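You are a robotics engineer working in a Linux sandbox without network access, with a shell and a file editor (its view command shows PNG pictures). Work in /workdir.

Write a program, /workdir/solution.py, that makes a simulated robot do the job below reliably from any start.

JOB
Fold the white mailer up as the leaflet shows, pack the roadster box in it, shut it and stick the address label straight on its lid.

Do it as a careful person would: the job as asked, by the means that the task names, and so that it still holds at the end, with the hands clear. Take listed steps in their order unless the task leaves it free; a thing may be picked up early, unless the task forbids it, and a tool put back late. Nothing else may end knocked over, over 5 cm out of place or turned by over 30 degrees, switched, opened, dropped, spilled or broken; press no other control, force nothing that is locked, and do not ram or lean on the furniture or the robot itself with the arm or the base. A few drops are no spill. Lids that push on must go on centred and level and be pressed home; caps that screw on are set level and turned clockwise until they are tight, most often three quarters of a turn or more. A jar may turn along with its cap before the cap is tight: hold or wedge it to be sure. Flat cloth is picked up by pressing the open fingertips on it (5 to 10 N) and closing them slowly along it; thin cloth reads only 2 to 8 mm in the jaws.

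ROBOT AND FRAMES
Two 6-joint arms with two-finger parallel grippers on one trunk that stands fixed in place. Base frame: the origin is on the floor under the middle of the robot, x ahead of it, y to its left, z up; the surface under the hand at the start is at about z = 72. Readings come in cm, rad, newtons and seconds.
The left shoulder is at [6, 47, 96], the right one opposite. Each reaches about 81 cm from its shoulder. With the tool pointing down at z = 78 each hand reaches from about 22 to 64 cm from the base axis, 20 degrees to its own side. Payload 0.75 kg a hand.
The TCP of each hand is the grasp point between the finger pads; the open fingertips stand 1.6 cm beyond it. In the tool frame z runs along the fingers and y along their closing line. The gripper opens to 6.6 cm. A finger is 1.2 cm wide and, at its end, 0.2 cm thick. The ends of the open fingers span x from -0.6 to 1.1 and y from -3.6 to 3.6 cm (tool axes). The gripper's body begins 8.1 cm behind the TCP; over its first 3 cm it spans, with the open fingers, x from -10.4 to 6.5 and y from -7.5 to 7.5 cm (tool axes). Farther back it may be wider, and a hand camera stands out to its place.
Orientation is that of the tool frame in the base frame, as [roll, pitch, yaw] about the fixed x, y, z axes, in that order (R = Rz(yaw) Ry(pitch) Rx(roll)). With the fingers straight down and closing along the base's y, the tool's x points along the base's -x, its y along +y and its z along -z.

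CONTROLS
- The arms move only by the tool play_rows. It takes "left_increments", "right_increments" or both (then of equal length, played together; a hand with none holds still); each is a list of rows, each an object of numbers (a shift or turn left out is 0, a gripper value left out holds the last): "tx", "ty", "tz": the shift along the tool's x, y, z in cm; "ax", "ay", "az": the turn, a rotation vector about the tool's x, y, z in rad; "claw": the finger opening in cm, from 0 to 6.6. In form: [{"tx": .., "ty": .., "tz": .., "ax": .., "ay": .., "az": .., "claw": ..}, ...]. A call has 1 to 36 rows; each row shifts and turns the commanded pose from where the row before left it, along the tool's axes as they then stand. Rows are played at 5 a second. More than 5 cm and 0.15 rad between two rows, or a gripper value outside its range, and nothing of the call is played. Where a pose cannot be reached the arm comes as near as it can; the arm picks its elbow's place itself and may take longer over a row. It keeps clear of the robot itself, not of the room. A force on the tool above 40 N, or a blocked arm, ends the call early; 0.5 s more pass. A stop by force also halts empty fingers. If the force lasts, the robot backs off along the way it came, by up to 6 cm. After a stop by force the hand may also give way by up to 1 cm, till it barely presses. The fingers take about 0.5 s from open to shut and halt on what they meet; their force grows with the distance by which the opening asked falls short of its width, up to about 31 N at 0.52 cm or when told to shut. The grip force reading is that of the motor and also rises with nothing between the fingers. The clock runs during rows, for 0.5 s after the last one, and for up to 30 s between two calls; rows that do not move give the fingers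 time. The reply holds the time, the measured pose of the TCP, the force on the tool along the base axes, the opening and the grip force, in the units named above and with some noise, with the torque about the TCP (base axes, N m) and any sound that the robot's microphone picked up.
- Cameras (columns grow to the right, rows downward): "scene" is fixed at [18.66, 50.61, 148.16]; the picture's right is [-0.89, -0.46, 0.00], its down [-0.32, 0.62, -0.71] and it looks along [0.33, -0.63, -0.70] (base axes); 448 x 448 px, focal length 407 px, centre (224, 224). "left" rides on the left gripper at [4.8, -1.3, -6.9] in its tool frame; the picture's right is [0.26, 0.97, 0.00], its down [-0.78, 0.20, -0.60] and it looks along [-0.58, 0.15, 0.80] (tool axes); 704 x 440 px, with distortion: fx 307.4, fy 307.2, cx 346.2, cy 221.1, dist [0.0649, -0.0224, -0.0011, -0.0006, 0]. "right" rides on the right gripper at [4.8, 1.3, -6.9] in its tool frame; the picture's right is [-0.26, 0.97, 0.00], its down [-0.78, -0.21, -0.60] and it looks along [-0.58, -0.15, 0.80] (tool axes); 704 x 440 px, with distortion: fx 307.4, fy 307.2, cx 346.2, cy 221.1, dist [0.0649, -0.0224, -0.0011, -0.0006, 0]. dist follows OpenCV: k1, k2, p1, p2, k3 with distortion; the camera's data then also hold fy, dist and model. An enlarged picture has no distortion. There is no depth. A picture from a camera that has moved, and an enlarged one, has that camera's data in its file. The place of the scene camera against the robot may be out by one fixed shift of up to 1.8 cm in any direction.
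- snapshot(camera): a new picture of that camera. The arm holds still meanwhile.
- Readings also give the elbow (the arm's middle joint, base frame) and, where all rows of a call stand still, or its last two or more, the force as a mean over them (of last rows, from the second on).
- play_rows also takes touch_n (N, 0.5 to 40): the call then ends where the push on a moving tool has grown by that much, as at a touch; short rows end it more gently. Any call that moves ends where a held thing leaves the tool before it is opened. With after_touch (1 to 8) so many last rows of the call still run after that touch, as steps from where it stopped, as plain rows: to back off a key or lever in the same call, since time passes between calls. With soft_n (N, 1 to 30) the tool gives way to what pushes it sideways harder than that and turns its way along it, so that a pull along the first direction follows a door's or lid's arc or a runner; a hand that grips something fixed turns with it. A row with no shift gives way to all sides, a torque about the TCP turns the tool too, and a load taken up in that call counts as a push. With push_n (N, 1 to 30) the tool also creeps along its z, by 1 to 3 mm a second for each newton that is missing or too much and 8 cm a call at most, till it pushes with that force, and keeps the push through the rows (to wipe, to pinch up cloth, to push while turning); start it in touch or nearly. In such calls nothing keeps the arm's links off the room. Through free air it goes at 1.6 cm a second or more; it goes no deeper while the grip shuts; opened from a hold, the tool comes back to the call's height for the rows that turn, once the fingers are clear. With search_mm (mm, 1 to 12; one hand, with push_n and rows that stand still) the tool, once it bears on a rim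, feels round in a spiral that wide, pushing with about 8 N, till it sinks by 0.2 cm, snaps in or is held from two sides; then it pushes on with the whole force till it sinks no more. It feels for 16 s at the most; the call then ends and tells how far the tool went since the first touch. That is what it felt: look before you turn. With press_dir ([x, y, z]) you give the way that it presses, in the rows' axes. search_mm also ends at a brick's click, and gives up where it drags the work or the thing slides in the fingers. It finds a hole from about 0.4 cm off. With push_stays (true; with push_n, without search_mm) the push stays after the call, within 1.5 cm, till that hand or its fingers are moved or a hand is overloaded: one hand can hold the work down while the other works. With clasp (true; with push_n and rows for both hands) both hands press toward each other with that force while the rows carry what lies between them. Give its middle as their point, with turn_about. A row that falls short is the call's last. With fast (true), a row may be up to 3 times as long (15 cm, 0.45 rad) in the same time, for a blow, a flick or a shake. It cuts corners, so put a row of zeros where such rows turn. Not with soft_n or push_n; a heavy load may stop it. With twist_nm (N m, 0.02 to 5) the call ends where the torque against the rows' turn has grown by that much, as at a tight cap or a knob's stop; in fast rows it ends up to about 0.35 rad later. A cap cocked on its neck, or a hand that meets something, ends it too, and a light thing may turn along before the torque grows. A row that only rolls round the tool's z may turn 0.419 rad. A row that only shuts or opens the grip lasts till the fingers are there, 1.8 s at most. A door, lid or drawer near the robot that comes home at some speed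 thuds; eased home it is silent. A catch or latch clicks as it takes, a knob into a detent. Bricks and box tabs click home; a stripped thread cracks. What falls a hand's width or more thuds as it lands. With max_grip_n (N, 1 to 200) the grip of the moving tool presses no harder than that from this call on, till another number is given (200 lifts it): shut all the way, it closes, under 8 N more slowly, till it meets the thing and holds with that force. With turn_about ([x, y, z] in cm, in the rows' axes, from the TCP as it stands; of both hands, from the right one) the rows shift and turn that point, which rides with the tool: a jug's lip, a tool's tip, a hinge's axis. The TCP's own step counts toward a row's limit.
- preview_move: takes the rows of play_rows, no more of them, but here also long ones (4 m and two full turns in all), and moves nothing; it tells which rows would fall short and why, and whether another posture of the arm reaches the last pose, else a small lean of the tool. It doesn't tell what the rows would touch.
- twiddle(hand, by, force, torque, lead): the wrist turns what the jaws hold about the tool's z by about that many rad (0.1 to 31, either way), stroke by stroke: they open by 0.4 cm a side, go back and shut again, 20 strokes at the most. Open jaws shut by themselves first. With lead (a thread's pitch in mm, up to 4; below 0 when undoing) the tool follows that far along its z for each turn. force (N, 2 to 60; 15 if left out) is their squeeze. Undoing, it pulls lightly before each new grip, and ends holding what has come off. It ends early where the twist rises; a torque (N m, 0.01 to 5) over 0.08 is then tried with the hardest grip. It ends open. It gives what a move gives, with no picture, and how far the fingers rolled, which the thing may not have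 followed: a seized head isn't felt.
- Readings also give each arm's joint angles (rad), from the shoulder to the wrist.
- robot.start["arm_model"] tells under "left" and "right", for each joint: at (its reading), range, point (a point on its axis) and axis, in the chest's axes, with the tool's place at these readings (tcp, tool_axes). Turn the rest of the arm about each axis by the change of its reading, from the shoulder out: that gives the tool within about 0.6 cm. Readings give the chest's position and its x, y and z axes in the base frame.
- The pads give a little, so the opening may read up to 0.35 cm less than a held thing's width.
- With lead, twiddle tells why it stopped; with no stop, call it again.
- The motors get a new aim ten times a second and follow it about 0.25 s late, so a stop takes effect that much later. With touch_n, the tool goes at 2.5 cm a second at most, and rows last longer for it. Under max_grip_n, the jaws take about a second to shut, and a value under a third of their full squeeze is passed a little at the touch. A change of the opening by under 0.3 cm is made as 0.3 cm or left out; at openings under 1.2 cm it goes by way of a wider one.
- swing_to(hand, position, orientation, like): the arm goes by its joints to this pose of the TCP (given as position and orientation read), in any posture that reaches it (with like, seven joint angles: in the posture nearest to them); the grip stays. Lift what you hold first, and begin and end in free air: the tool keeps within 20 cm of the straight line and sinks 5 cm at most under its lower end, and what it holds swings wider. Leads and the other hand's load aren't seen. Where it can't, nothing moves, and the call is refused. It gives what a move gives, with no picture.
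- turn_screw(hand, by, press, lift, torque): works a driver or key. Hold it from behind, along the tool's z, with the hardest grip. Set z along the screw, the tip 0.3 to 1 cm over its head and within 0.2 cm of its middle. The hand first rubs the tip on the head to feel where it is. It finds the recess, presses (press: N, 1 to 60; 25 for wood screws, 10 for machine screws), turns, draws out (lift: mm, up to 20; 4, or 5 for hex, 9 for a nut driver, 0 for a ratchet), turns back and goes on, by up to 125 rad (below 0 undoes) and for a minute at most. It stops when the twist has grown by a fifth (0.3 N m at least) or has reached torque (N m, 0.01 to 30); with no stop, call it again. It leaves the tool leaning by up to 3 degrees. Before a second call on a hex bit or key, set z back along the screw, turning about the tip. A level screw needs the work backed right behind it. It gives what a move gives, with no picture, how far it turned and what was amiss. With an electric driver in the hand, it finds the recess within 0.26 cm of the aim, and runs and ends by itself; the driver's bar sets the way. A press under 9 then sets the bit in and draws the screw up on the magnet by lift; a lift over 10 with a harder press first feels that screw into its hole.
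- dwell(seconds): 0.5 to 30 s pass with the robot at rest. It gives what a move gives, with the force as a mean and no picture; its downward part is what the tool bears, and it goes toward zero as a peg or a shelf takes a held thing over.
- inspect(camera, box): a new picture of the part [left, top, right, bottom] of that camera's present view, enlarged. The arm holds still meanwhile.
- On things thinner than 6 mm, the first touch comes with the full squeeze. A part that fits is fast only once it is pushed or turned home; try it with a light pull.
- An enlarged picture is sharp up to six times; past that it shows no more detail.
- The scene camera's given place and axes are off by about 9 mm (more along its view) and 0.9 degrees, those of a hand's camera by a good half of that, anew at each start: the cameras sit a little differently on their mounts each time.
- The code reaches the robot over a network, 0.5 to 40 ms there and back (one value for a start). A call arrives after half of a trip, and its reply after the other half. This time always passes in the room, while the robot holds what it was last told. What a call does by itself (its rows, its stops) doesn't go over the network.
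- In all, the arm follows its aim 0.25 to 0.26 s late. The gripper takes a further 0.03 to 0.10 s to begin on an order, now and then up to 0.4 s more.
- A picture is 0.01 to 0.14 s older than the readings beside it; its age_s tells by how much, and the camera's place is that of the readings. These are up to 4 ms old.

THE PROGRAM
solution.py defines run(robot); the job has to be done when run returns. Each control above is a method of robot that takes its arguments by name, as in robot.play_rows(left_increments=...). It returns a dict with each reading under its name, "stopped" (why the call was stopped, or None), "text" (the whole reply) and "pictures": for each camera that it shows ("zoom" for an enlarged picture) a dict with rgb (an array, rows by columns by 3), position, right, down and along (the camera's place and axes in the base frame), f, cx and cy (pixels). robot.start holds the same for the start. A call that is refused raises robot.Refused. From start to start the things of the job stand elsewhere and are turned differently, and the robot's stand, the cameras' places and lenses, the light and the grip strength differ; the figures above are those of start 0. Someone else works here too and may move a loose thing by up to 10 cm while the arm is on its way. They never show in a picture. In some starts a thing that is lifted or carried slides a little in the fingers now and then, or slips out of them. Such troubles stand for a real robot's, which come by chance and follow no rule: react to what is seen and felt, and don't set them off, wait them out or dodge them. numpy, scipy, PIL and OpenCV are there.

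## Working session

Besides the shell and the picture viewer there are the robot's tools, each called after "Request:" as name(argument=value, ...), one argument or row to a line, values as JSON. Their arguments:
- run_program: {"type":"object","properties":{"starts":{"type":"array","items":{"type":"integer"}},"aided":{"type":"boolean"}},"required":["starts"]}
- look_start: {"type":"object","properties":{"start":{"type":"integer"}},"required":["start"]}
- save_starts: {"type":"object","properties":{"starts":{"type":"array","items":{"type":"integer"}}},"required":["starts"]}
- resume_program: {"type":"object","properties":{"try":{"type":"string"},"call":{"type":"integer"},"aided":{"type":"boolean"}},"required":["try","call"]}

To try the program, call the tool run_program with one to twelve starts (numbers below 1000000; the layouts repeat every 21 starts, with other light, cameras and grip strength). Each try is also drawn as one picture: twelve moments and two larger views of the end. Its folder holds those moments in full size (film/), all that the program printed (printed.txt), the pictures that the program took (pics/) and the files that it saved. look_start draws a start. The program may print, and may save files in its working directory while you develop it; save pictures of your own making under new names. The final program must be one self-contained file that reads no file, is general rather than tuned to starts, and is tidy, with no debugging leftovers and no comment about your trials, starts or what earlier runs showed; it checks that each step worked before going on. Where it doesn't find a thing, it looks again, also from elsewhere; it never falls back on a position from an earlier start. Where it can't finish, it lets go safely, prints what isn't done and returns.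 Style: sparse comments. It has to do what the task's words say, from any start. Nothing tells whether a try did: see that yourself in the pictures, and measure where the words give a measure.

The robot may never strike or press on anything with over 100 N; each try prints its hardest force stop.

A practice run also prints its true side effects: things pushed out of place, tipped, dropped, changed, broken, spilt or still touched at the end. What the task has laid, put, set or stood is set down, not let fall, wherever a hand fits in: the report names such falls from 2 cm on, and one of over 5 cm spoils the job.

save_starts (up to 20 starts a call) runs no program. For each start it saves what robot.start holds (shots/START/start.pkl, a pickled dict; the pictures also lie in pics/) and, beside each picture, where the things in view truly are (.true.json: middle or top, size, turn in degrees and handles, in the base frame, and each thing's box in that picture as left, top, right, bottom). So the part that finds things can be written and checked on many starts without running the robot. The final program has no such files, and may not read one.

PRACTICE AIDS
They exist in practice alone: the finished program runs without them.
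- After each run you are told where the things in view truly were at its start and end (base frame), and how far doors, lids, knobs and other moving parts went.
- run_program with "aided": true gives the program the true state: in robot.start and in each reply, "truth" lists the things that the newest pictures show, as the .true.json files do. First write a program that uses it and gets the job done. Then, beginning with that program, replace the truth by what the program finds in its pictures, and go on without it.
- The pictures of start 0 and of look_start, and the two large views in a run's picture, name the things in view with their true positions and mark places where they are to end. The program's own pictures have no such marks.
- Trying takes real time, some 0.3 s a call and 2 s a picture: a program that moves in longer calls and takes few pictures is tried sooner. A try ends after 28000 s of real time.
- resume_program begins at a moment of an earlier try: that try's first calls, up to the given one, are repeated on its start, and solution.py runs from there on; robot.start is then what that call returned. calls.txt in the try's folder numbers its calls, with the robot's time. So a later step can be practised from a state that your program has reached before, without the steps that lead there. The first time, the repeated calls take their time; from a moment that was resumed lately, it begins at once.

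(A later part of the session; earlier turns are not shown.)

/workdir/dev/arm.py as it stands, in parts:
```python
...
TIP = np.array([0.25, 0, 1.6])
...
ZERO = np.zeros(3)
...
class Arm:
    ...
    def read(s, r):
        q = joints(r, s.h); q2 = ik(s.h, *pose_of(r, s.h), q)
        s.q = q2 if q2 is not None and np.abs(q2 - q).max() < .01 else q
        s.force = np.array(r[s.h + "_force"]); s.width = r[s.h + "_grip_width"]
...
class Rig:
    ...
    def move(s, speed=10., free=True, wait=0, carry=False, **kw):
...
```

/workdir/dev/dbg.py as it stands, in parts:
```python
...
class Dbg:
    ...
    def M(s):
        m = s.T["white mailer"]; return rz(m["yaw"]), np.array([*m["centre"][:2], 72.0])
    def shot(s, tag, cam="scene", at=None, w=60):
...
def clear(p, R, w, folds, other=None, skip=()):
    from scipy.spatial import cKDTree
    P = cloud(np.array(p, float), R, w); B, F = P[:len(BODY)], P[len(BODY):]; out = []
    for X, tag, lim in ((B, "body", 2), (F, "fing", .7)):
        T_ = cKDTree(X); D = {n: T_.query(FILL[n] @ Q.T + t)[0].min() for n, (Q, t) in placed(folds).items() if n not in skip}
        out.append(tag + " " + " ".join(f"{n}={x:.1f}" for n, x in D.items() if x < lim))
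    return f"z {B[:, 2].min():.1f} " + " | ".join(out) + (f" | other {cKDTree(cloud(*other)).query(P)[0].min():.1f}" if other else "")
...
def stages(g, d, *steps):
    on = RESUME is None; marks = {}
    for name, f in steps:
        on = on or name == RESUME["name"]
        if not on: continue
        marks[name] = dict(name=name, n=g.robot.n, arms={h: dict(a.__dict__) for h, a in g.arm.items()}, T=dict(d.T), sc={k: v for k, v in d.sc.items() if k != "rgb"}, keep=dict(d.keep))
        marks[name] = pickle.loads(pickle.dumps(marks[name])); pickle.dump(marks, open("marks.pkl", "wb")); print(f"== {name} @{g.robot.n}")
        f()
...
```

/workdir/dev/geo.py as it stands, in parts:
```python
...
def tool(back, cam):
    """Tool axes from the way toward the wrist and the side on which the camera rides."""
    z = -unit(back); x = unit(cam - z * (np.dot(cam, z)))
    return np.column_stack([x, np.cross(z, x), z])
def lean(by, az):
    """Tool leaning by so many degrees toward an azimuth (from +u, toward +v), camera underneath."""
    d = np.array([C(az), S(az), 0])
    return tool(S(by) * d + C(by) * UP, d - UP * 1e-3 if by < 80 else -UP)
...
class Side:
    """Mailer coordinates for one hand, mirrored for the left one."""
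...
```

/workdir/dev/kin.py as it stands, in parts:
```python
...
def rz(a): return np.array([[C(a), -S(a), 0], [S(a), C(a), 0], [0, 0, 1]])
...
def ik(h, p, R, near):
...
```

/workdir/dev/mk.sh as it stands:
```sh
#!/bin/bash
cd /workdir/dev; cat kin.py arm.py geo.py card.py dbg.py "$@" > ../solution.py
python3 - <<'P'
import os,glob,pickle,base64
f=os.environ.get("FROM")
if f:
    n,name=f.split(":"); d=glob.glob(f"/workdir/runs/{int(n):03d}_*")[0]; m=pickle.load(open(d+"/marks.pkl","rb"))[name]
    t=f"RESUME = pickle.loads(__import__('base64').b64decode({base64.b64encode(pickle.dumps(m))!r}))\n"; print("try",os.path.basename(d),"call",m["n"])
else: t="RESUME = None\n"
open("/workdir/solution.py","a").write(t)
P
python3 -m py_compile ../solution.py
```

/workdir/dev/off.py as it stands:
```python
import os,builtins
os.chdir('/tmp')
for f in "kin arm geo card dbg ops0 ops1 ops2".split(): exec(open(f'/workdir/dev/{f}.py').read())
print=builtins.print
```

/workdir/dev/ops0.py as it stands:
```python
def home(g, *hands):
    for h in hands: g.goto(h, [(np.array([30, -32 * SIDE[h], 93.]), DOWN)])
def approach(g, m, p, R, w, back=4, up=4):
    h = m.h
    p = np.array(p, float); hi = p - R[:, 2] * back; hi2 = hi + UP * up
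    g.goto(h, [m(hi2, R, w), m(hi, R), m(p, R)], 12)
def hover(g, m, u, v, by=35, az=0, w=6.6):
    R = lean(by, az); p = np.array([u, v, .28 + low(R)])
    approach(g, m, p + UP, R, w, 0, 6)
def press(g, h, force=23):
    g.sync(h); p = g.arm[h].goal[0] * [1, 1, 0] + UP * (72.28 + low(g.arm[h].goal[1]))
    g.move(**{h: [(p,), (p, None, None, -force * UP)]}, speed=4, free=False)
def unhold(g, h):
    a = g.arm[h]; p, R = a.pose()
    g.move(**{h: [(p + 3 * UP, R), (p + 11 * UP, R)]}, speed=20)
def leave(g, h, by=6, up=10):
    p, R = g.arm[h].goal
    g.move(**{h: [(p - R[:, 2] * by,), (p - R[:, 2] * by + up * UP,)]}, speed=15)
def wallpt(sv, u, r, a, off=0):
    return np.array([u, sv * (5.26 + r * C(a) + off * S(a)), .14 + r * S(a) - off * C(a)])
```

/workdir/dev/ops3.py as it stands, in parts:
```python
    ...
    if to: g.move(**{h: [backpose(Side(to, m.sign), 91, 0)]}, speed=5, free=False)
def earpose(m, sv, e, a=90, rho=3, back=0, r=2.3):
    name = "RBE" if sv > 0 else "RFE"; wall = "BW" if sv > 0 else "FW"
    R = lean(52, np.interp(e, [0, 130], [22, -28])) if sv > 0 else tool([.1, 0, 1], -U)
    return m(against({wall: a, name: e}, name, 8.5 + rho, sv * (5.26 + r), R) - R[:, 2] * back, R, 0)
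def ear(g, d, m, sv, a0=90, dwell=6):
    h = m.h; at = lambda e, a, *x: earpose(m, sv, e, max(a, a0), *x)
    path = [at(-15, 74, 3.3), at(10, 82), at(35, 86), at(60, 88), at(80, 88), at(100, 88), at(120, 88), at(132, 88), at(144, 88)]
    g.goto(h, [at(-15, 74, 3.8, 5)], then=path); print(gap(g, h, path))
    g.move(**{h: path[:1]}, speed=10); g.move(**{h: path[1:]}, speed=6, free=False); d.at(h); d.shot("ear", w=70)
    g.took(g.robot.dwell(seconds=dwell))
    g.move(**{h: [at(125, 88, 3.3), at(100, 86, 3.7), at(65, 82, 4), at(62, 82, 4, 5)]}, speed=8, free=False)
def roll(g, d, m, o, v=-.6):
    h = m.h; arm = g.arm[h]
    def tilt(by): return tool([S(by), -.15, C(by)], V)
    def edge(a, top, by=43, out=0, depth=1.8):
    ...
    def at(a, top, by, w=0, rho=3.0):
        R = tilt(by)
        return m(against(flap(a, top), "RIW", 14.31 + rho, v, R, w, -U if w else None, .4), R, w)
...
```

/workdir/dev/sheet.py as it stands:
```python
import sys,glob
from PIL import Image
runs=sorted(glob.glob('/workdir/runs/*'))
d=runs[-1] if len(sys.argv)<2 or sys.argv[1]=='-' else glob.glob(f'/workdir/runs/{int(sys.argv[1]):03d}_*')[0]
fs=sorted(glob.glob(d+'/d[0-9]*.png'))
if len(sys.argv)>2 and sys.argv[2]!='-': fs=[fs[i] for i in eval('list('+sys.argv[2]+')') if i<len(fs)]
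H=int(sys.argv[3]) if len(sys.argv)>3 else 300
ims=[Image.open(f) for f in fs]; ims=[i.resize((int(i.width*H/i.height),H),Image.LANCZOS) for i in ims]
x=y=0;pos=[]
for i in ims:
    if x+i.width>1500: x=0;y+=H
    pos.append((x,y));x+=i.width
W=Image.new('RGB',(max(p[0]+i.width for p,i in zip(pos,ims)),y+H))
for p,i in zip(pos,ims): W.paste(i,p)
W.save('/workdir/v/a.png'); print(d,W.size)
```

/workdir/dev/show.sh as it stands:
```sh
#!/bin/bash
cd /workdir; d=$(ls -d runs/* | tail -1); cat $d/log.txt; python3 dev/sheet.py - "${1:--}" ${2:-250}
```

View /workdir/v/a.png

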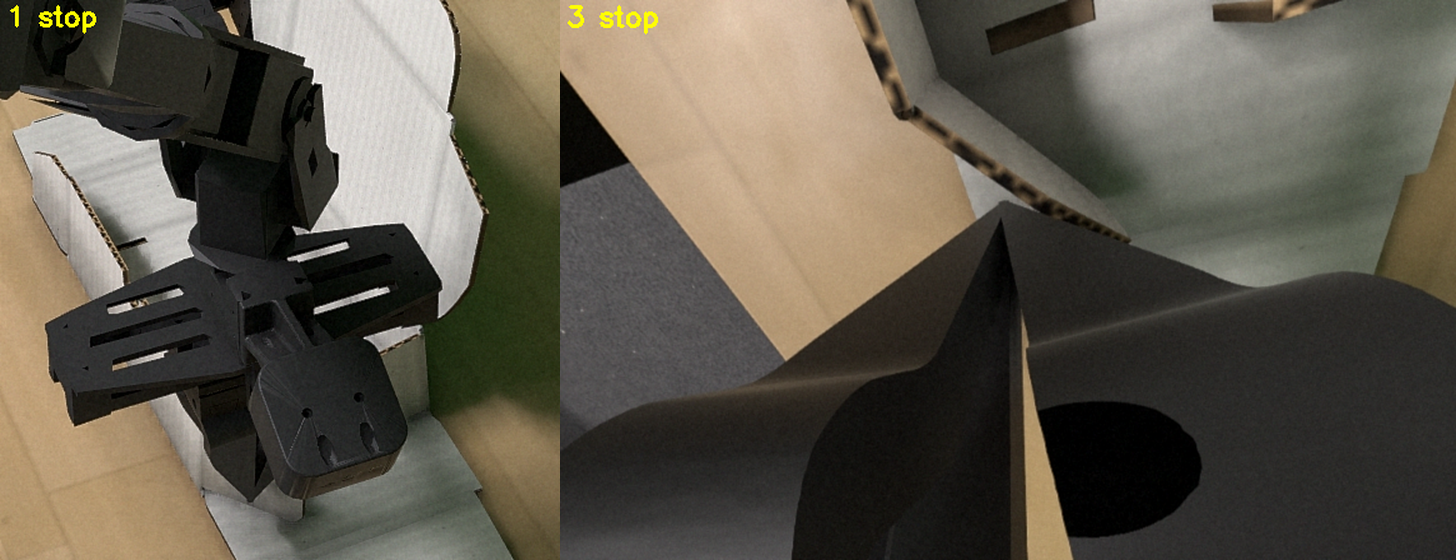

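View /workdir/runs/063_start8/film.png

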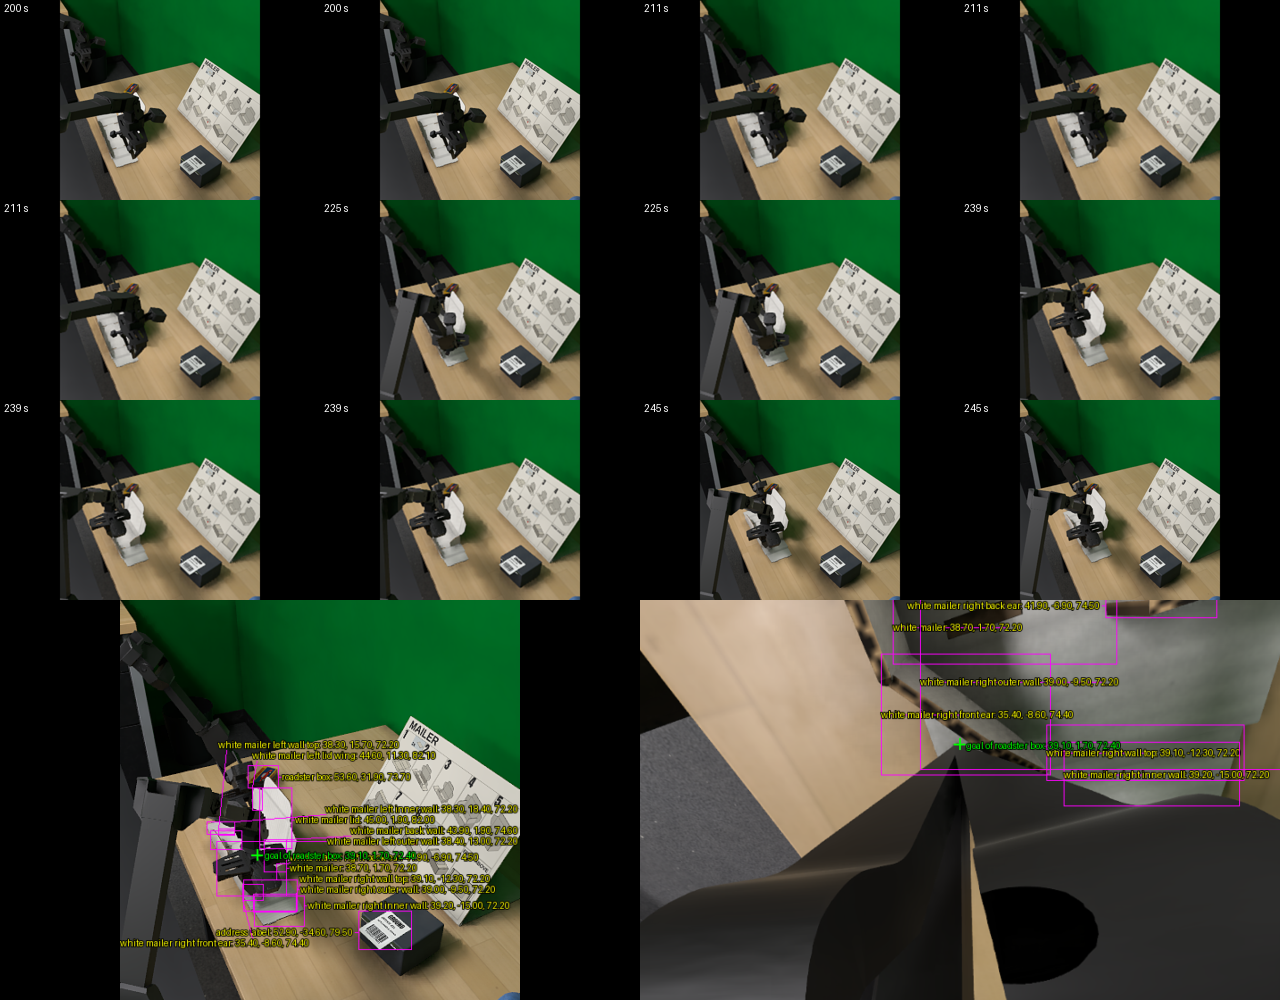

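```bash
cd /workdir/dev; python3 - <<'E'
s=open('ops3.py').read()
s=s.replace("""g.move(**{h: path[:1]}, speed=10); g.move(**{h: path[1:]}, speed=6, free=False); d.at(h); d.shot("ear", w=70)
""","""g.move(**{h: path[:1]}, speed=10)
    if sv > 0: g.move(**{h: path[1:]}, speed=6, free=False)
    else:
        for x in path[1:]: g.move(**{h: [x]}, speed=6, free=False); d.at(h); d.at("left"); d.shot("ear", cam=h)
    d.at(h); d.shot("ear", w=70)
""")
open('ops3.py','w').write(s)
E
cat > e11.py <<'E'
def go(g, d):
    L = lambda: Side(d.M(), -1); Rr = lambda: Side(d.M(), 1)
    stages(g, d, ("ears2", lambda: ear(g, d, Rr(), 1)), ("fe", lambda: ear(g, d, Rr(), -1, 76)), ("roll", lambda: roll(g, d, Rr(), L())), ("left", lambda: 0))
E
FROM=62:ears2 ./mk.sh ops0.py ops1.py ops2.py ops3.py e11.py
```

```text
try 062_start8 call 135
```

Request:
resume_program(
  try="062_start8",
  call=135,
  aided=true,
)

```text
start 8: the program ran to its end; ended at 249 s after 26 calls; force stops 1, the hardest at 40 N; side effects: parcel back is still touched; parcel right front ear is still touched; parcel left dust is still touched; picture: runs/064_start8/film.png
truly, at the start (base frame, cm): white mailer middle [37.9, -1.5, 72.1], turned -85.0 degrees; roadster box middle [53.6, 31.9, 73.7], turned 41.0 degrees; white mailer inside top [38.3, -1.5, 72.3], turned -85.0 degrees; address label middle [52.9, -34.6, 79.5], turned -79.0 degrees; white mailer left outer wall middle [36.9, 9.7, 72.1], turned to -0.0 degrees (shut 90.0, open 0.0); white mailer left wall top middle [36.6, 12.4, 72.1], turned to 0.0 degrees (shut 90.0, open 0.0); white mailer left front ear middle [29.4, 8.5, 72.1], turned to -0.0 degrees (shut 90.0, open 0.0); white mailer left inner wall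 middle [36.4, 15.1, 72.1], turned to 0.0 degrees (shut 90.0, open 0.0); white mailer left back ear middle [44.4, 9.9, 72.1], turned to 0.0 degrees (shut 90.0, open 0.0); white mailer right front ear middle [31.3, -12.9, 72.1], turned to -0.0 degrees (shut 90.0, open 0.0); white mailer front wall middle [30.3, -2.2, 72.1], turned to 0.0 degrees (shut 90.0, open 0.0); white mailer right outer wall middle [38.9, -12.7, 72.1], turned to -0.0 degrees (shut 90.0, open 0.0); white mailer right wall top middle [39.1, -15.4, 72.1], turned to 0.0 degrees (shut 90.0, open 0.0); white mailer right inner wall middle [39.4, -18.1, 72.1], turned to 0.0 degrees (shut 90.0, open 0.0); white mailer back wall middle [45.5, -0.8, 72.1], turned to -0.0 degrees (shut 90.0, open 0.0); white mailer left lid wing middle [52.2, 9.2, 72.1], turned to 0.0 degrees (shut 90.0, open 0.0)
truly, at the end (base frame, cm): white mailer middle [38.4, 1.4, 72.2], turned -88.0 degrees; roadster box middle [53.6, 31.9, 73.7], turned 41.0 degrees; white mailer inside top [38.8, 1.4, 72.4], turned -88.0 degrees; address label middle [52.9, -34.6, 79.5], turned -79.0 degrees; white mailer right front ear middle [35.2, -8.9, 74.4], turned to 40.4 degrees (shut 90.0, open 0.0); white mailer left back ear middle [43.3, 12.3, 74.4], turned to -1.3 degrees (shut 90.0, open 0.0); white mailer right outer wall middle [38.7, -9.9, 72.2], turned to -2.7 degrees (shut 90.0, open 0.0); white mailer right wall top middle [38.8, -12.6, 72.2], turned to 2.1 degrees (shut 90.0, open 0.0); white mailer left lid wing middle [44.3, 11.0, 82.1], turned to 5.0 degrees (shut 90.0, open 0.0); white mailer left outer wall middle [38.1, 12.6, 72.2], turned to 1.1 degrees (shut 90.0, open 0.0); white mailer right inner wall middle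 [38.9, -15.3, 72.2], turned to 0.1 degrees (shut 90.0, open 0.0); white mailer right back ear middle [41.6, -7.2, 74.6], turned to 84.9 degrees (shut 90.0, open 0.0); white mailer left wall top middle [38.0, 15.3, 72.2], turned to 0.0 degrees (shut 90.0, open 0.0); white mailer back wall middle [43.6, 1.5, 74.7], turned to 91.0 degrees (shut 90.0, open 0.0); white mailer lid middle [44.7, 1.6, 82.0], turned to -14.0 degrees (shut 90.0, open 0.0); white mailer left inner wall middle [37.9, 18.0, 72.2], turned to -0.0 degrees (shut 90.0, open 0.0)
truly, parts that move: white mailer left outer wall turns from 90 (shut) to 0 (open) degrees: -0 at the start, -0 to 1.1 on the way, 1.1 at the end; white mailer left wall top turns from 90 (shut) to 0 (open) degrees: 0 at the start, 0 to 0 on the way, 0 at the end; white mailer left front ear turns from 90 (shut) to 0 (open) degrees: -0 at the start, -1.1 to -0 on the way, -1.1 at the end; white mailer left inner wall turns from 90 (shut) to 0 (open) degrees: 0 at the start, 0 to 0 on the way, -0 at the end; white mailer left back ear turns from 90 (shut) to 0 (open) degrees: 0 at the start, -1.3 to 0 on the way, -1.3 at the end; white mailer right front ear turns from 90 (shut) to 0 (open) degrees: -0 at the start, -0 to 40.4 on the way, 40.4 at the end; white mailer front wall turns from 90 (shut) to 0 (open) degrees: 0 at the start, 0 to 80.3 on the way, 80.3 at the end; white mailer right outer wall turns from 90 (shut) to 0 (open) degrees: -0 at the start, -3.5 to 0.2 on the way, -2.7 at the end
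```

```bash
cd /workdir; dev/show.sh - 230
```

```text
== ears2 @135
stand 10.4 gap 12.9 body z 2.1 feeder 4.4 q4..6 [ 1.1  0.5 -2.9] [ 2.6  1.1 -2.2]
     r tip [6.39 2.94 2.34] err [-0.02 -0.1  -0.1 ] F [ 3.5 -3.3  1.9] w 0.0
[0] ear: BW=91 LBE=-1 LLW=4 LID=-15 RBE=143 RFE=5 RWT=1 M=[36.9, 0.1, 72.2] -90.0 t0
== fe @143
stand 3.3 gap 11.5 body z 9.6 feeder 15.9 q4..6 [0.1 0.6 2.4] [0.1 0.8 2.5]
     r tip [11.69 -6.82  2.24] err [-0.06 -0.11 -0.02] F [ 0.1 -0.7 -3.6] w 0.0
     l tip [-7.29  5.16  3.08] err [-0.24 -0.07 -0.  ] F [ 1.4  1.2 17.6] w 0.17
[1] ear: BW=91 LBE=-1 LLW=4 LID=-15 RBE=85 RFE=8 RWT=1 M=[36.8, 0.2, 72.2] -90.0 t0
     r tip [11.84 -5.07  2.54] err [-0.09 -0.22  0.08] F [ 4.6 -3.3  2.5] w 0.0
     l tip [-7.19  5.26  3.08] err [-0.24 -0.07 -0.  ] F [ 2.4  1.2 17.4] w 0.17
[2] ear: BW=91 LBE=-1 LLW=4 LID=-15 RBE=85 RFE=23 RWT=1 M=[36.8, 0.2, 72.2] -90.0 t0
     r tip [11.56 -3.81  2.44] err [ 0.3  -0.5  -0.07] F [ 12.6 -10.8   7.9] w 0.0
     l tip [-7.27  5.32  3.06] err [-0.31 -0.01 -0.02] F [-0.6  1.8 18. ] w 0.17
[3] ear: BW=91 LBE=-1 LLW=4 LID=-15 RBE=85 RFE=38 ROW=-1 RWT=1 M=[37.0, 0.2, 72.2] -89.0 t0
     r tip [11.09 -3.33  2.48] err [ 0.91 -0.47 -0.05] F [ 20.3 -13.5  12.3] w 0.0
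     l tip [-7.68  5.76  3.05] err [-0.81  0.51 -0.03] F [-6.1  2.7 19.8] w 0.17
[4] ear: BW=91 LBE=-1 LLW=4 LOW=1 LID=-15 RBE=85 RFE=39 ROW=-2 RWT=2 M=[37.6, 0.6, 72.2] -88.0 t0
     r tip [10.99 -3.6   2.53] err [ 1.34 -0.39 -0.02] F [ 27.  -16.3  16.5] w 0.0
     l tip [-7.58  5.71  3.05] err [-1.19  0.96 -0.03] F [-9.6  3.5 21.6] w 0.17
[5] ear: BW=91 LBE=-1 LLW=5 LOW=1 LID=-15 RBE=85 RFE=40 ROW=-4 RWT=3 M=[38.0, 1.0, 72.3] -88.0 t1
  ! play_rows stops so far: 1, the hardest at 40 N stopped in row 1 (right hand): the force on the tool passed its limit at 40 N (the readings are from after the stop); the commanded pose is now the measured one
STOPPED stopped in row 1 (right hand): the force on the tool passed its limit at 40 N (the readings are from after the stop); the commanded pose is now the measured one
     l tip [-7.51  5.69  3.07] err [-1.5   1.36 -0.01] F [-2.5  0.3  0.3] w 0.17
     r tip [11.07 -3.76  2.54] err [ 1.05 -0.14 -0.01] F [-3.   1.9  0.5] w 0.0
[6] stop: BW=91 LBE=-1 LLW=5 LOW=1 LID=-14 RBE=85 RFE=40 ROW=-3 RWT=2 M=[38.4, 1.4, 72.2] -88.0 t1
[7] stop: BW=91 LBE=-1 LLW=5 LOW=1 LID=-14 RBE=85 RFE=40 ROW=-3 RWT=2 M=[38.4, 1.4, 72.2] -88.0 t1
[8] stop: BW=91 LBE=-1 LLW=5 LOW=1 LID=-14 RBE=85 RFE=40 ROW=-3 RWT=2 M=[38.4, 1.4, 72.2] -88.0 t1
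/workdir/runs/064_start8 (1334, 690)
```

View /workdir/v/a.png

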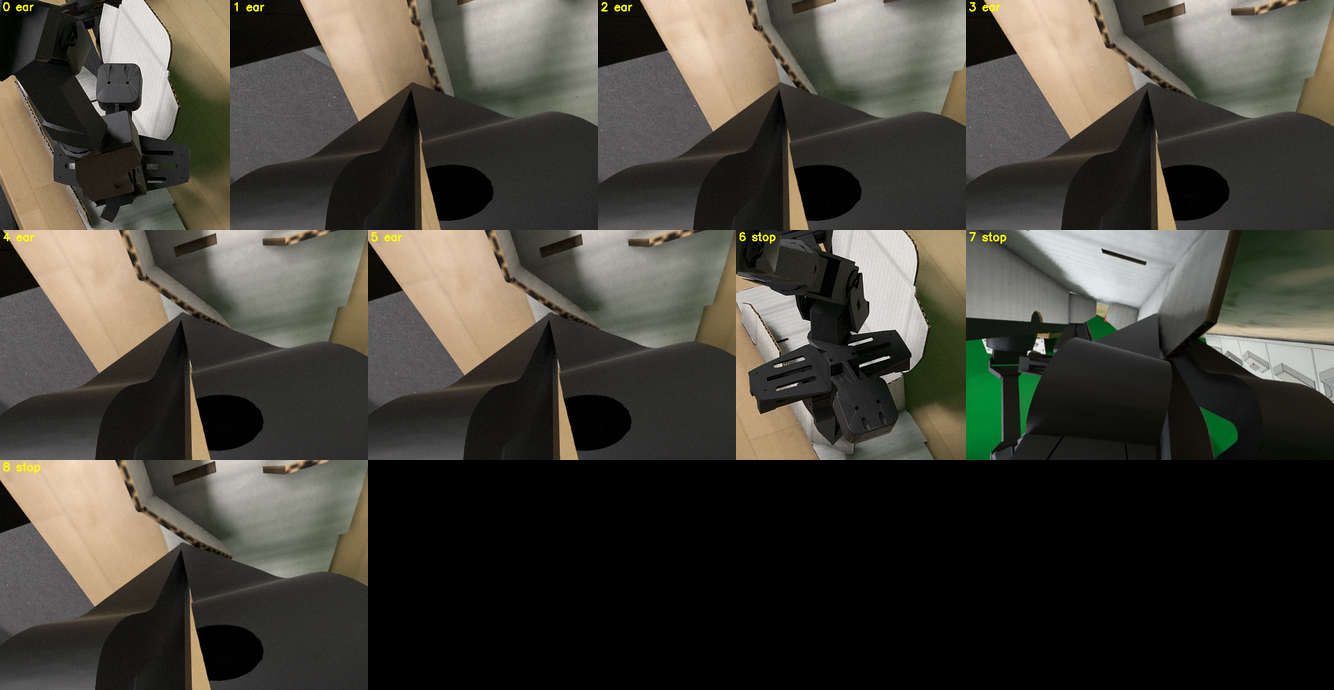

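```bash
cd /workdir/dev; python3 - <<'E'
s=open('ops3.py').read()
s=s.replace("""    if sv > 0: g.move(**{h: path[1:]}, speed=6, free=False)
    else:
        for x in path[1:]: g.move(**{h: [x]}, speed=6, free=False); d.at(h); d.at("left"); d.shot("ear", cam=h)
""","""    g.move(**{h: path[1:]}, speed=6, free=False)
""")
s=s.replace("""def earpose(m, sv, e, a=90, rho=3, back=0, r=2.3):""","""def earpose(m, sv, e, a=90, rho=3.3, back=0, r=1.7):""")
s=s.replace("""R = lean(52, np.interp(e, [0, 130], [22, -28])) if sv > 0 else tool([.1, 0, 1], -U)""","""R = lean(52, np.interp(e, [0, 130], [22, -28] if sv > 0 else [-25, -3]))""")
s=s.replace("""[at(-15, 74, 3.3), at(10, 82), at(35, 86), at(60, 88), at(80, 88), at(100, 88), at(120, 88), at(132, 88), at(144, 88)]""","""[at(-15, 74, 3.5), at(10, 82), at(35, 84), at(60, 84), at(80, 84), at(100, 84), at(120, 84), at(132, 84), at(143, 84)]""")
s=s.replace("""[at(125, 88, 3.3), at(100, 86, 3.7), at(65, 82, 4), at(62, 82, 4, 5)]""","""[at(125, 84), at(100, 84), at(65, 82), at(62, 82, 3.3, 5)]""")
open('ops3.py','w').write(s)
E
cat > /tmp/c.py <<'E'
exec(open('/workdir/dev/off.py').read()); exec(open('/workdir/dev/ops3.py').read())
m=Side((np.eye(3),ZERO),1)
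for e in (-15,35,80,120,144):
    p,R,w,_=earpose(m,1,e); print(e,p,clear(p,R,w,dict(BW=90,FW=80,RBE=e),skip=("RBE",)))
    p,R,w,_=earpose(m,-1,e,84); print(e,p,clear(p,R,w,dict(BW=90,FW=84,RBE=85,RFE=e),skip=("RFE",)))
E
python3 /tmp/c.py; FROM=64:fe ./mk.sh ops0.py ops1.py ops2.py ops3.py e11.py
```

```text
-15 [11.47  6.94  1.84] z 1.5 body  | fing 
-15 [11.43 -7.24  1.64] z 1.3 body  | fing 
35 [11.51  3.81  1.84] z 1.5 body  | fing 
35 [11.54 -4.04  1.98] z 1.6 body  | fing 
80 [9.62 2.11 1.84] z 1.5 body RIW=1.4 | fing 
80 [ 9.59 -2.3   2.16] z 1.8 body RIW=1.7 | fing 
120 [7.31 2.14 1.84] z 1.5 body RFE=1.5 ROW=1.9 RWT=1.5 RIW=1.4 | fing 
120 [ 7.31 -2.33  2.16] z 1.8 body RLW=1.7 RIW=1.7 | fing 
144 [6.16 2.87 1.84] z 1.5 body FW=1.7 TF=1.8 RFE=0.7 RLW=1.2 ROW=1.4 RWT=1.4 RIW=1.4 | fing 
144 [ 6.11 -3.13  2.07] z 1.7 body RLW=1.2 RIW=1.6 | fing 
try 064_start8 call 143
```

Request:
resume_program(
  try="064_start8",
  call=143,
  aided=true,
)

```text
start 8: the program crashed; ended at 239 s after 3 calls; force stops 0; side effects: parcel back is still touched; parcel left dust is still touched; picture: runs/065_start8/film.png
truly, at the start (base frame, cm): white mailer middle [37.9, -1.5, 72.1], turned -85.0 degrees; roadster box middle [53.6, 31.9, 73.7], turned 41.0 degrees; white mailer inside top [38.3, -1.5, 72.3], turned -85.0 degrees; address label middle [52.9, -34.6, 79.5], turned -79.0 degrees; white mailer left outer wall middle [36.9, 9.7, 72.1], turned to -0.0 degrees (shut 90.0, open 0.0); white mailer left wall top middle [36.6, 12.4, 72.1], turned to 0.0 degrees (shut 90.0, open 0.0); white mailer left front ear middle [29.4, 8.5, 72.1], turned to -0.0 degrees (shut 90.0, open 0.0); white mailer left inner wall middle [36.4,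 15.1, 72.1], turned to 0.0 degrees (shut 90.0, open 0.0); white mailer left back ear middle [44.4, 9.9, 72.1], turned to 0.0 degrees (shut 90.0, open 0.0); white mailer right front ear middle [31.3, -12.9, 72.1], turned to -0.0 degrees (shut 90.0, open 0.0); white mailer front wall middle [30.3, -2.2, 72.1], turned to 0.0 degrees (shut 90.0, open 0.0); white mailer right outer wall middle [38.9, -12.7, 72.1], turned to -0.0 degrees (shut 90.0, open 0.0); white mailer right wall top middle [39.1, -15.4, 72.1], turned to 0.0 degrees (shut 90.0, open 0.0); white mailer right inner wall middle [39.4, -18.1, 72.1], turned to 0.0 degrees (shut 90.0, open 0.0); white mailer back wall middle [45.5, -0.8, 72.1], turned to -0.0 degrees (shut 90.0, open 0.0); white mailer left lid wing middle [52.2, 9.2, 72.1], turned to 0.0 degrees (shut 90.0, open 0.0)
truly, at the end (base frame, cm): white mailer middle [36.8, 0.2, 72.2], turned -90.0 degrees; roadster box middle [53.6, 31.9, 73.7], turned 41.0 degrees; white mailer inside top [37.2, 0.2, 72.3], turned -90.0 degrees; address label middle [52.9, -34.6, 79.5], turned -79.0 degrees; white mailer left back ear middle [42.1, 11.0, 74.4], turned to -1.3 degrees (shut 90.0, open 0.0); white mailer left lid wing middle [43.1, 9.6, 82.0], turned to 4.5 degrees (shut 90.0, open 0.0); white mailer left outer wall middle [36.8, 11.4, 72.2], turned to 0.4 degrees (shut 90.0, open 0.0); white mailer left wall top middle [36.8, 14.2, 72.2], turned to 0.0 degrees (shut 90.0, open 0.0); white mailer back wall middle [42.1, 0.2, 74.6], turned to 91.0 degrees (shut 90.0, open 0.0); white mailer lid middle [43.3, 0.2, 81.9], turned to -15.0 degrees (shut 90.0, open 0.0); white mailer left inner wall middle [36.8, 16.8, 72.2], turned to -0.0 degrees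 (shut 90.0, open 0.0); white mailer left front ear middle [31.1, 10.9, 74.4], turned to -1.1 degrees (shut 90.0, open 0.0); white mailer front wall middle [31.2, 0.1, 74.5], turned to 80.3 degrees (shut 90.0, open 0.0); white mailer tuck flap middle [45.0, 0.2, 88.8], turned to -0.0 degrees (shut 90.0, open 0.0); white mailer right back ear middle [39.9, -8.5, 74.4], turned to 84.9 degrees (shut 90.0, open 0.0); white mailer right lid wing middle [43.4, -9.2, 82.0], turned to -0.5 degrees (shut 90.0, open 0.0)
truly, parts that move: white mailer left outer wall turns from 90 (shut) to 0 (open) degrees: -0 at the start, -0 to 0.5 on the way, 0.4 at the end; white mailer left wall top turns from 90 (shut) to 0 (open) degrees: 0 at the start, 0 to 0 on the way, 0 at the end; white mailer left front ear turns from 90 (shut) to 0 (open) degrees: -0 at the start, -1.1 to -0 on the way, -1.1 at the end; white mailer left inner wall turns from 90 (shut) to 0 (open) degrees: 0 at the start, 0 to 0 on the way, -0 at the end; white mailer left back ear turns from 90 (shut) to 0 (open) degrees: 0 at the start, -1.3 to 0 on the way, -1.3 at the end; white mailer right front ear turns from 90 (shut) to 0 (open) degrees: -0 at the start, -0 to 5.2 on the way, 5.2 at the end; white mailer front wall turns from 90 (shut) to 0 (open) degrees: 0 at the start, 0 to 80.3 on the way, 80.3 at the end; white mailer right outer wall turns from 90 (shut) to 0 (open) degrees: -0 at the start, -0 to 0.2 on the way, 0.2 at the end
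Traceback (most recent call last):
  File "solution.py", line 352, in run
    try: go(g, d)
         ~~^^^^^^
  File "solution.py", line 553, in go
    stages(g, d, ("ears2", lambda: ear(g, d, Rr(), 1)), ("fe", lambda: ear(g, d, Rr(), -1, 76)), ("roll", lambda: roll(g, d, Rr(), L())), ("left", lambda: 0))
    ~~~~~~^^^^^^^^^^^^^^^^^^^^^^^^^^^^^^^^^^^^^^^^^^^^^^^^^^^^^^^^^^^^^^^^^^^^^^^^^^^^^^^^^^^^^^^^^^^^^^^^^^^^^^^^^^^^^^^^^^^^^^^^^^^^^^^^^^^^^^^^^^^^^^^^^^^^
  File "solution.py", line 346, in stages
    f()
    ~^^
  File "solution.py", line 553, in <lambda>
    stages(g, d, ("ears2", lambda: ear(g, d, Rr(), 1)), ("fe", lambda: ear(g, d, Rr(), -1, 76)), ("roll", lambda: roll(g, d, Rr(), L())), ("left", lambda: 0))
                                                                       ~~~^^^^^^^^^^^^^^^^^^^^
  File "solution.py", line 527, in ear
    g.goto(h, [at(-15, 74, 3.8, 5)], then=path); print(gap(g, h, path))
    ~~~~~~^^^^^^^^^^^^^^^^^^^^^^^^^^^^^^^^^^^^^
  File "solution.py", line 181, in goto
    s.swing_joints(h, Q[0]); a.goal = path[0][:2]
    ~~~~~~~~~~~~~~^^^^^^^^^
  File "solution.py", line 210, in swing_joints
    r = s.took(s.robot.swing_to(hand=h, position=cmd[0].tolist(), orientation=Rot.from_matrix(cmd[1]).as_euler("xyz").tolist(), like=np.insert(qc, 2, 0).tolist()))
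               ~~~~~~~~~~~~~~~~^^^^^^^^^^^^^^^^^^^^^^^^^^^^^^^^^^^^^^^^^^^^^^^^^^^^^^^^^^^^^^^^^^^^^^^^^^^^^^^^^^^^^^^^^^^^^^^^^^^^^^^^^^^^^^^^^^^^^^^^^^^^^^^^^^^
  File "solution.py", line 334, in call
    r = getattr(s.r, k)(**kw); s.n += 1
Refused: it found no way there; nothing moved
```

```bash
cd /workdir; dev/show.sh - 250
```

```text
== fe @143Traceback (most recent call last):
  File "/workdir/dev/sheet.py", line 13, in <module>
    W=Image.new('RGB',(max(p[0]+i.width for p,i in zip(pos,ims)),y+H))
                       ~~~^^^^^^^^^^^^^^^^^^^^^^^^^^^^^^^^^^^^^^
ValueError: max() iterable argument is empty
```

View /workdir/v/a.png

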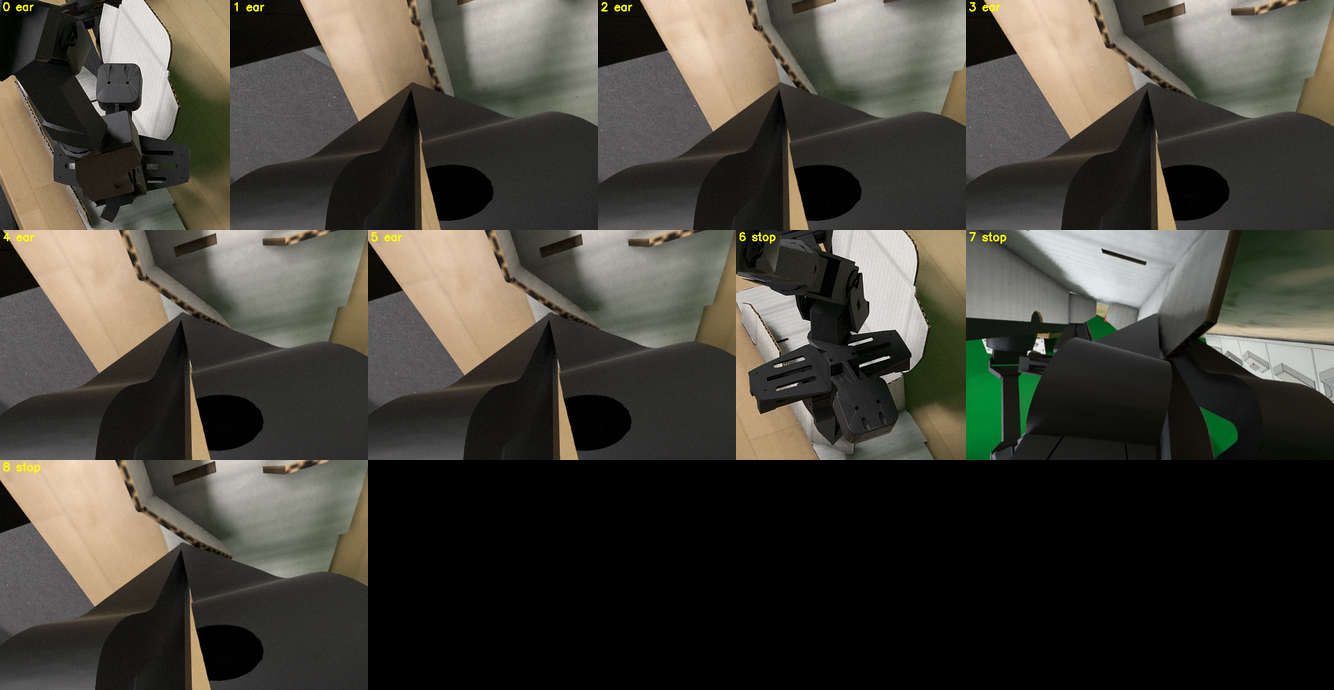

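```bash
cd /workdir/dev; cat > /tmp/c.py <<'E'
exec(open('/workdir/dev/off.py').read()); exec(open('/workdir/dev/ops3.py').read())
for X in (37,41):
  m=Side((rz(-90),np.array([X,0,72.])),1)
  for by in (45,52,58):
    for az in (-25,-10,0,15):
      out=[]
      for p in ([11.5,7,1.8],[6.2,3,1.8],[11.5,-7.2,1.8],[6.2,-3,1.8]):
        P,R,_,_=m(np.array(p),lean(by,az)); q=ik('right',P-R@TIP,R,np.array([0,0,0,1.5,1,-2.5])); out.append(q[3:].round(1) if q is not None else None)
      print(X,by,az,*out)
E
python3 /tmp/c.py
```

```text
37 45 -25 [ 2.   0.4 -2.5] [ 2.3  0.3 -2.6] [ 2.8  0.6 -3. ] [ 2.7  0.4 -2.9]
37 45 -10 [ 1.6  0.6 -2.3] [ 1.7  0.5 -2.3] [ 2.3  0.6 -2.8] [ 2.1  0.5 -2.6]
37 45 0 [ 1.3  0.7 -2.2] [ 1.4  0.6 -2.2] [ 1.9  0.6 -2.7] [ 1.7  0.6 -2.4]
37 45 15 [ 1.1  0.9 -2.1] [ 1.2  0.8 -2.1] [ 1.5  0.7 -2.5] [ 1.3  0.7 -2.3]
37 52 -25 [ 2.3  0.6 -2.7] [ 2.5  0.5 -2.8] [ 2.9  0.8 -3.1] [ 2.8  0.6 -3. ]
37 52 -10 [ 1.8  0.7 -2.5] [ 2.   0.6 -2.5] [ 2.4  0.8 -3. ] [ 2.2  0.6 -2.8]
37 52 0 [ 1.5  0.8 -2.4] [ 1.7  0.7 -2.4] [ 2.   0.8 -2.9] [ 1.9  0.7 -2.6]
37 52 15 [ 1.2  1.  -2.3] [ 1.3  0.9 -2.3] [ 1.6  0.8 -2.7] [ 1.5  0.8 -2.4]
37 58 -25 [ 2.4  0.7 -2.8] [ 2.6  0.7 -2.9] [ 2.9  1.  -3.1] [ 2.8  0.8 -3.1]
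37 58 -10 [ 1.9  0.8 -2.6] [ 2.1  0.7 -2.7] [ 2.4  0.9 -3.1] [ 2.3  0.8 -2.9]
37 58 0 [ 1.6  0.9 -2.5] [ 1.8  0.8 -2.5] [ 2.1  0.9 -3. ] [ 2.   0.8 -2.7]
37 58 15 [ 1.3  1.1 -2.4] [ 1.4  1.  -2.4] [ 1.7  1.  -2.8] [ 1.6  0.9 -2.6]
41 45 -25 [ 1.8  0.4 -2.2] [ 2.   0.3 -2.3] [ 2.6  0.5 -2.9] [ 2.4  0.4 -2.7]
41 45 -10 [ 1.4  0.6 -2.1] [ 1.5  0.5 -2.1] [ 2.1  0.6 -2.7] [ 1.8  0.5 -2.4]
41 45 0 [ 1.2  0.8 -2. ] [ 1.3  0.7 -2. ] [ 1.7  0.6 -2.6] [ 1.5  0.6 -2.2]
41 45 15 [ 1.  1. -2.] [ 1.1  0.9 -2. ] [ 1.4  0.8 -2.4] [ 1.2  0.8 -2.2]
41 52 -25 [ 2.1  0.5 -2.6] [ 2.3  0.5 -2.7] [ 2.7  0.7 -3. ] [ 2.6  0.5 -2.9]
41 52 -10 [ 1.6  0.7 -2.3] [ 1.8  0.6 -2.4] [ 2.2  0.7 -2.9] [ 2.1  0.6 -2.6]
41 52 0 [ 1.4  0.8 -2.2] [ 1.5  0.7 -2.3] [ 1.9  0.8 -2.7] [ 1.7  0.7 -2.5]
41 52 15 [ 1.1  1.1 -2.2] [ 1.2  0.9 -2.2] [ 1.5  0.9 -2.6] [ 1.4  0.9 -2.3]
41 58 -25 [ 2.2  0.7 -2.7] [ 2.5  0.6 -2.8] [ 2.7  0.9 -3.1] [ 2.7  0.7 -3. ]
41 58 -10 [ 1.7  0.8 -2.5] [ 1.9  0.7 -2.5] [ 2.3  0.9 -3. ] [ 2.2  0.7 -2.8]
41 58 0 [ 1.5  0.9 -2.4] [ 1.6  0.8 -2.4] [ 1.9  0.9 -2.8] [ 1.9  0.8 -2.6]
41 58 15 [ 1.2  1.1 -2.2] [ 1.3  1.  -2.3] [ 1.5  1.  -2.7] [ 1.5  1.  -2.4]
```

```bash
cd /workdir/dev; sed -i 's/\[22, -28\] if sv > 0 else \[-25, -3\]/[12, -15] if sv > 0 else [3, 0]/' ops3.py; FROM=64:fe ./mk.sh ops0.py ops1.py ops2.py ops3.py e11.py
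```

```text
try 064_start8 call 143
```

Request:
resume_program(
  try="064_start8",
  call=143,
  aided=true,
)

```text
start 8: the program ran to its end; ended at 275 s after 32 calls; force stops 0; side effects: parcel back is still touched; parcel right side is still touched; parcel right roll is still touched; parcel right inner is still touched; parcel left dust is still touched; picture: runs/066_start8/film.png
truly, at the start (base frame, cm): white mailer middle [37.9, -1.5, 72.1], turned -85.0 degrees; roadster box middle [53.6, 31.9, 73.7], turned 41.0 degrees; white mailer inside top [38.3, -1.5, 72.3], turned -85.0 degrees; address label middle [52.9, -34.6, 79.5], turned -79.0 degrees; white mailer left outer wall middle [36.9, 9.7, 72.1], turned to -0.0 degrees (shut 90.0, open 0.0); white mailer left wall top middle [36.6, 12.4, 72.1], turned to 0.0 degrees (shut 90.0, open 0.0); white mailer left front ear middle [29.4, 8.5, 72.1], turned to -0.0 degrees (shut 90.0, open 0.0); white mailer left inner wall middle [36.4, 15.1, 72.1], turned to 0.0 degrees (shut 90.0, open 0.0); white mailer left back ear middle [44.4, 9.9, 72.1], turned to 0.0 degrees (shut 90.0, open 0.0); white mailer right front ear middle [31.3, -12.9, 72.1], turned to -0.0 degrees (shut 90.0, open 0.0); white mailer front wall middle [30.3, -2.2, 72.1], turned to 0.0 degrees (shut 90.0, open 0.0); white mailer right outer wall middle [38.9, -12.7, 72.1], turned to -0.0 degrees (shut 90.0, open 0.0); white mailer right wall top middle [39.1, -15.4, 72.1], turned to 0.0 degrees (shut 90.0, open 0.0); white mailer right inner wall middle [39.4, -18.1, 72.1], turned to 0.0 degrees (shut 90.0, open 0.0); white mailer back wall middle [45.5, -0.8, 72.1], turned to -0.0 degrees (shut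 90.0, open 0.0); white mailer left lid wing middle [52.2, 9.2, 72.1], turned to 0.0 degrees (shut 90.0, open 0.0)
truly, at the end (base frame, cm): white mailer middle [36.8, 0.6, 72.1], turned -90.0 degrees; roadster box middle [53.6, 31.9, 73.7], turned 41.0 degrees; white mailer inside top [37.2, 0.6, 72.3], turned -90.0 degrees; address label middle [52.9, -34.6, 79.5], turned -79.0 degrees; white mailer right wall top middle [36.8, -7.9, 77.0], turned to 76.6 degrees (shut 90.0, open 0.0); white mailer left back ear middle [42.1, 11.3, 74.4], turned to -1.3 degrees (shut 90.0, open 0.0); white mailer right inner wall middle [36.8, -5.2, 77.3], turned to 8.0 degrees (shut 90.0, open 0.0); white mailer right outer wall middle [36.8, -8.2, 74.6], turned to 90.5 degrees (shut 90.0, open 0.0); white mailer right front ear middle [33.2, -7.4, 74.8], turned to 103.9 degrees (shut 90.0, open 0.0); white mailer right back ear middle [39.7, -7.9, 74.4], turned to 90.0 degrees (shut 90.0, open 0.0); white mailer left lid wing middle [43.1, 10.0, 82.0], turned to 6.1 degrees (shut 90.0, open 0.0); white mailer left outer wall middle [36.8, 11.8, 72.2], turned to 1.0 degrees (shut 90.0, open 0.0); white mailer right lid wing middle [43.2, -8.9, 82.0], turned to -0.5 degrees (shut 90.0, open 0.0); white mailer left wall top middle [36.8, 14.6, 72.2], turned to 1.3 degrees (shut 90.0, open 0.0); white mailer back wall middle [42.0, 0.6, 74.6], turned to 91.6 degrees (shut 90.0, open 0.0); white mailer lid middle [43.2, 0.6, 81.9], turned to -16.0 degrees (shut 90.0, open 0.0)
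truly, parts that move: white mailer left outer wall turns from 90 (shut) to 0 (open) degrees: -0 at the start, -0 to 2.7 on the way, 1 at the end; white mailer left wall top turns from 90 (shut) to 0 (open) degrees: 0 at the start, 0 to 2.3 on the way, 1.3 at the end; white mailer left front ear turns from 90 (shut) to 0 (open) degrees: -0 at the start, -1.1 to -0 on the way, -1 at the end; white mailer left inner wall turns from 90 (shut) to 0 (open) degrees: 0 at the start, 0 to 0.2 on the way, 0.2 at the end; white mailer left back ear turns from 90 (shut) to 0 (open) degrees: 0 at the start, -1.3 to 0 on the way, -1.3 at the end; white mailer right front ear turns from 90 (shut) to 0 (open) degrees: -0 at the start, -0 to 135.3 on the way, 103.9 at the end; white mailer front wall turns from 90 (shut) to 0 (open) degrees: 0 at the start, 0 to 80.3 on the way, 76.6 at the end; white mailer right outer wall turns from 90 (shut) to 0 (open) degrees: -0 at the start, -0 to 90.6 on the way, 90.5 at the end
```

```bash
cd /workdir; dev/show.sh - 250
```

```text
== fe @143
stand 3.3 gap 14.9 body z 0.8 feeder 12.6 q4..6 [-1.3 -0.8  0.3] [-1.1 -0.7  0.5]
     r tip [ 6.12 -2.91  2.07] err [-0.04  0.17 -0.01] F [ 2.9 -1.4  3.1] w 0.0
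[0] ear: BW=91 FW=77 LBE=-1 LLW=4 LID=-15 RBE=85 RFE=135 RWT=1 M=[36.8, 0.2, 72.2] -90.0 t0
== roll @151
stand 4.9 gap 11.2 body z 1.5 feeder 9.2 q4..6 [-3.3 -0.8 -1.4] [-1.2 -0.3  1.1]
[1] tipped: BW=91 FW=77 LBE=-1 LFE=-1 LLW=4 LOW=3 LWT=2 LID=-15 RWT=1 M=[36.8, 0.3, 73.1] -90.0 t5
     r tip [18.09 -0.35  0.55] err [ 0.23 -0.01 -0.18] F [ 5.5 -4.7  3.5] w 0.0
     l tip [-7.41  5.34  3.04] err [-0.29  0.11 -0.01] F [ 1.6  3.5 21.1] w 0.17
[2] under: BW=91 LBE=-1 LFE=-1 LLW=5 LOW=1 LWT=1 LID=-15 RFE=79 RIW=5 ROW=8 RWT=6 M=[36.9, 0.5, 72.2] -90.0 t0
     r tip [14.55 -0.42  5.72] err [-0.01  0.01  0.07] F [ 3.1 -1.7 -3. ] w 0.0
[3] roll: BW=91 LBE=-1 LLW=7 LOW=1 LWT=1 LID=-17 RBE=85 RFE=79 RIW=14 ROW=26 RWT=33 M=[36.9, 0.5, 72.2] -90.0 t0
     r tip [ 9.05 -0.61  8.1 ] err [0.05 0.09 0.07] F [ 6.  -4.1  1.2] w 0.0
[4] roll: BW=91 LBE=-1 LLW=6 LOW=1 LWT=1 LID=-16 RBE=89 RFE=86 RIW=6 ROW=79 RWT=24 M=[36.8, 0.5, 72.2] -90.0 t0
  ! play_rows right hand out of reach, approached as far as the arm can: row 2 (row 2: joint 4 at its end (1 is at the shoulder); short by 0.7 cm and 0.087 rad)
     r tip [ 8.55 -0.49  7.79] err [0.62 0.11 1.29] F [ 6.2 -3.8  2. ] w 2.03
[5] roll: BW=92 LBE=-1 LLW=6 LOW=1 LWT=1 LID=-16 RBE=90 RFE=91 RIW=6 ROW=90 RWT=23 M=[36.8, 0.5, 72.2] -90.0 t0
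  ! play_rows right hand out of reach, approached as far as the arm can: row 1 (row 1: joint 4 at its end (1 is at the shoulder); short by 0.5 cm and 0.07 rad)
     r tip [ 8.52 -0.54  7.51] err [0.9  0.06 2.54] F [ 6.3 -5.9  2.1] w 4.62
[6] roll: BW=92 LBE=-1 LLW=6 LOW=1 LWT=1 LID=-16 RBE=90 RFE=92 RIW=11 ROW=91 RWT=33 M=[36.8, 0.6, 72.2] -90.0 t0
     r tip [ 8.39 -0.53  5.43] err [0.45 0.07 2.55] F [ 2.  -2.3  6.3] w 3.53
[7] roll: BW=92 LBE=-1 LLW=6 LOW=1 LWT=1 LID=-16 RBE=89 RFE=92 RIW=12 ROW=87 RWT=69 M=[36.8, 0.6, 72.1] -90.0 t0
     r tip [ 8.31 -0.51  5.33] err [-0.26  0.09  3.23] F [ 5.8 -7.6 12.4] w 1.96
[8] roll: BW=92 LBE=-1 LLW=6 LOW=1 LWT=1 LID=-16 RBE=89 RFE=93 RIW=10 ROW=86 RWT=77 M=[36.8, 0.6, 72.1] -90.0 t0
STOPPED the right hand did not get there 
     l tip [-7.13  5.26  3.02] err [-0.32  0.03 -0.03] F [ 0.2  2.1 23.4] w 0.17
     r tip [ 8.19 -0.4   5.23] err [-0.7   0.2   3.53] F [ 5.6 -6.1 13.8] w 1.26
[9] stop: BW=92 LBE=-1 LLW=6 LOW=1 LWT=1 LID=-16 RBE=90 RFE=104 RIW=8 ROW=90 RWT=77 M=[36.8, 0.6, 72.1] -90.0 t0
[10] stop: BW=92 LBE=-1 LLW=6 LOW=1 LWT=1 LID=-16 RBE=90 RFE=104 RIW=8 ROW=90 RWT=77 M=[36.8, 0.6, 72.1] -90.0 t0
[11] stop: BW=92 LBE=-1 LLW=6 LOW=1 LWT=1 LID=-16 RBE=90 RFE=104 RIW=8 ROW=90 RWT=77 M=[36.8, 0.6, 72.1] -90.0 t0
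/workdir/runs/066_start8 (1500, 750)
```

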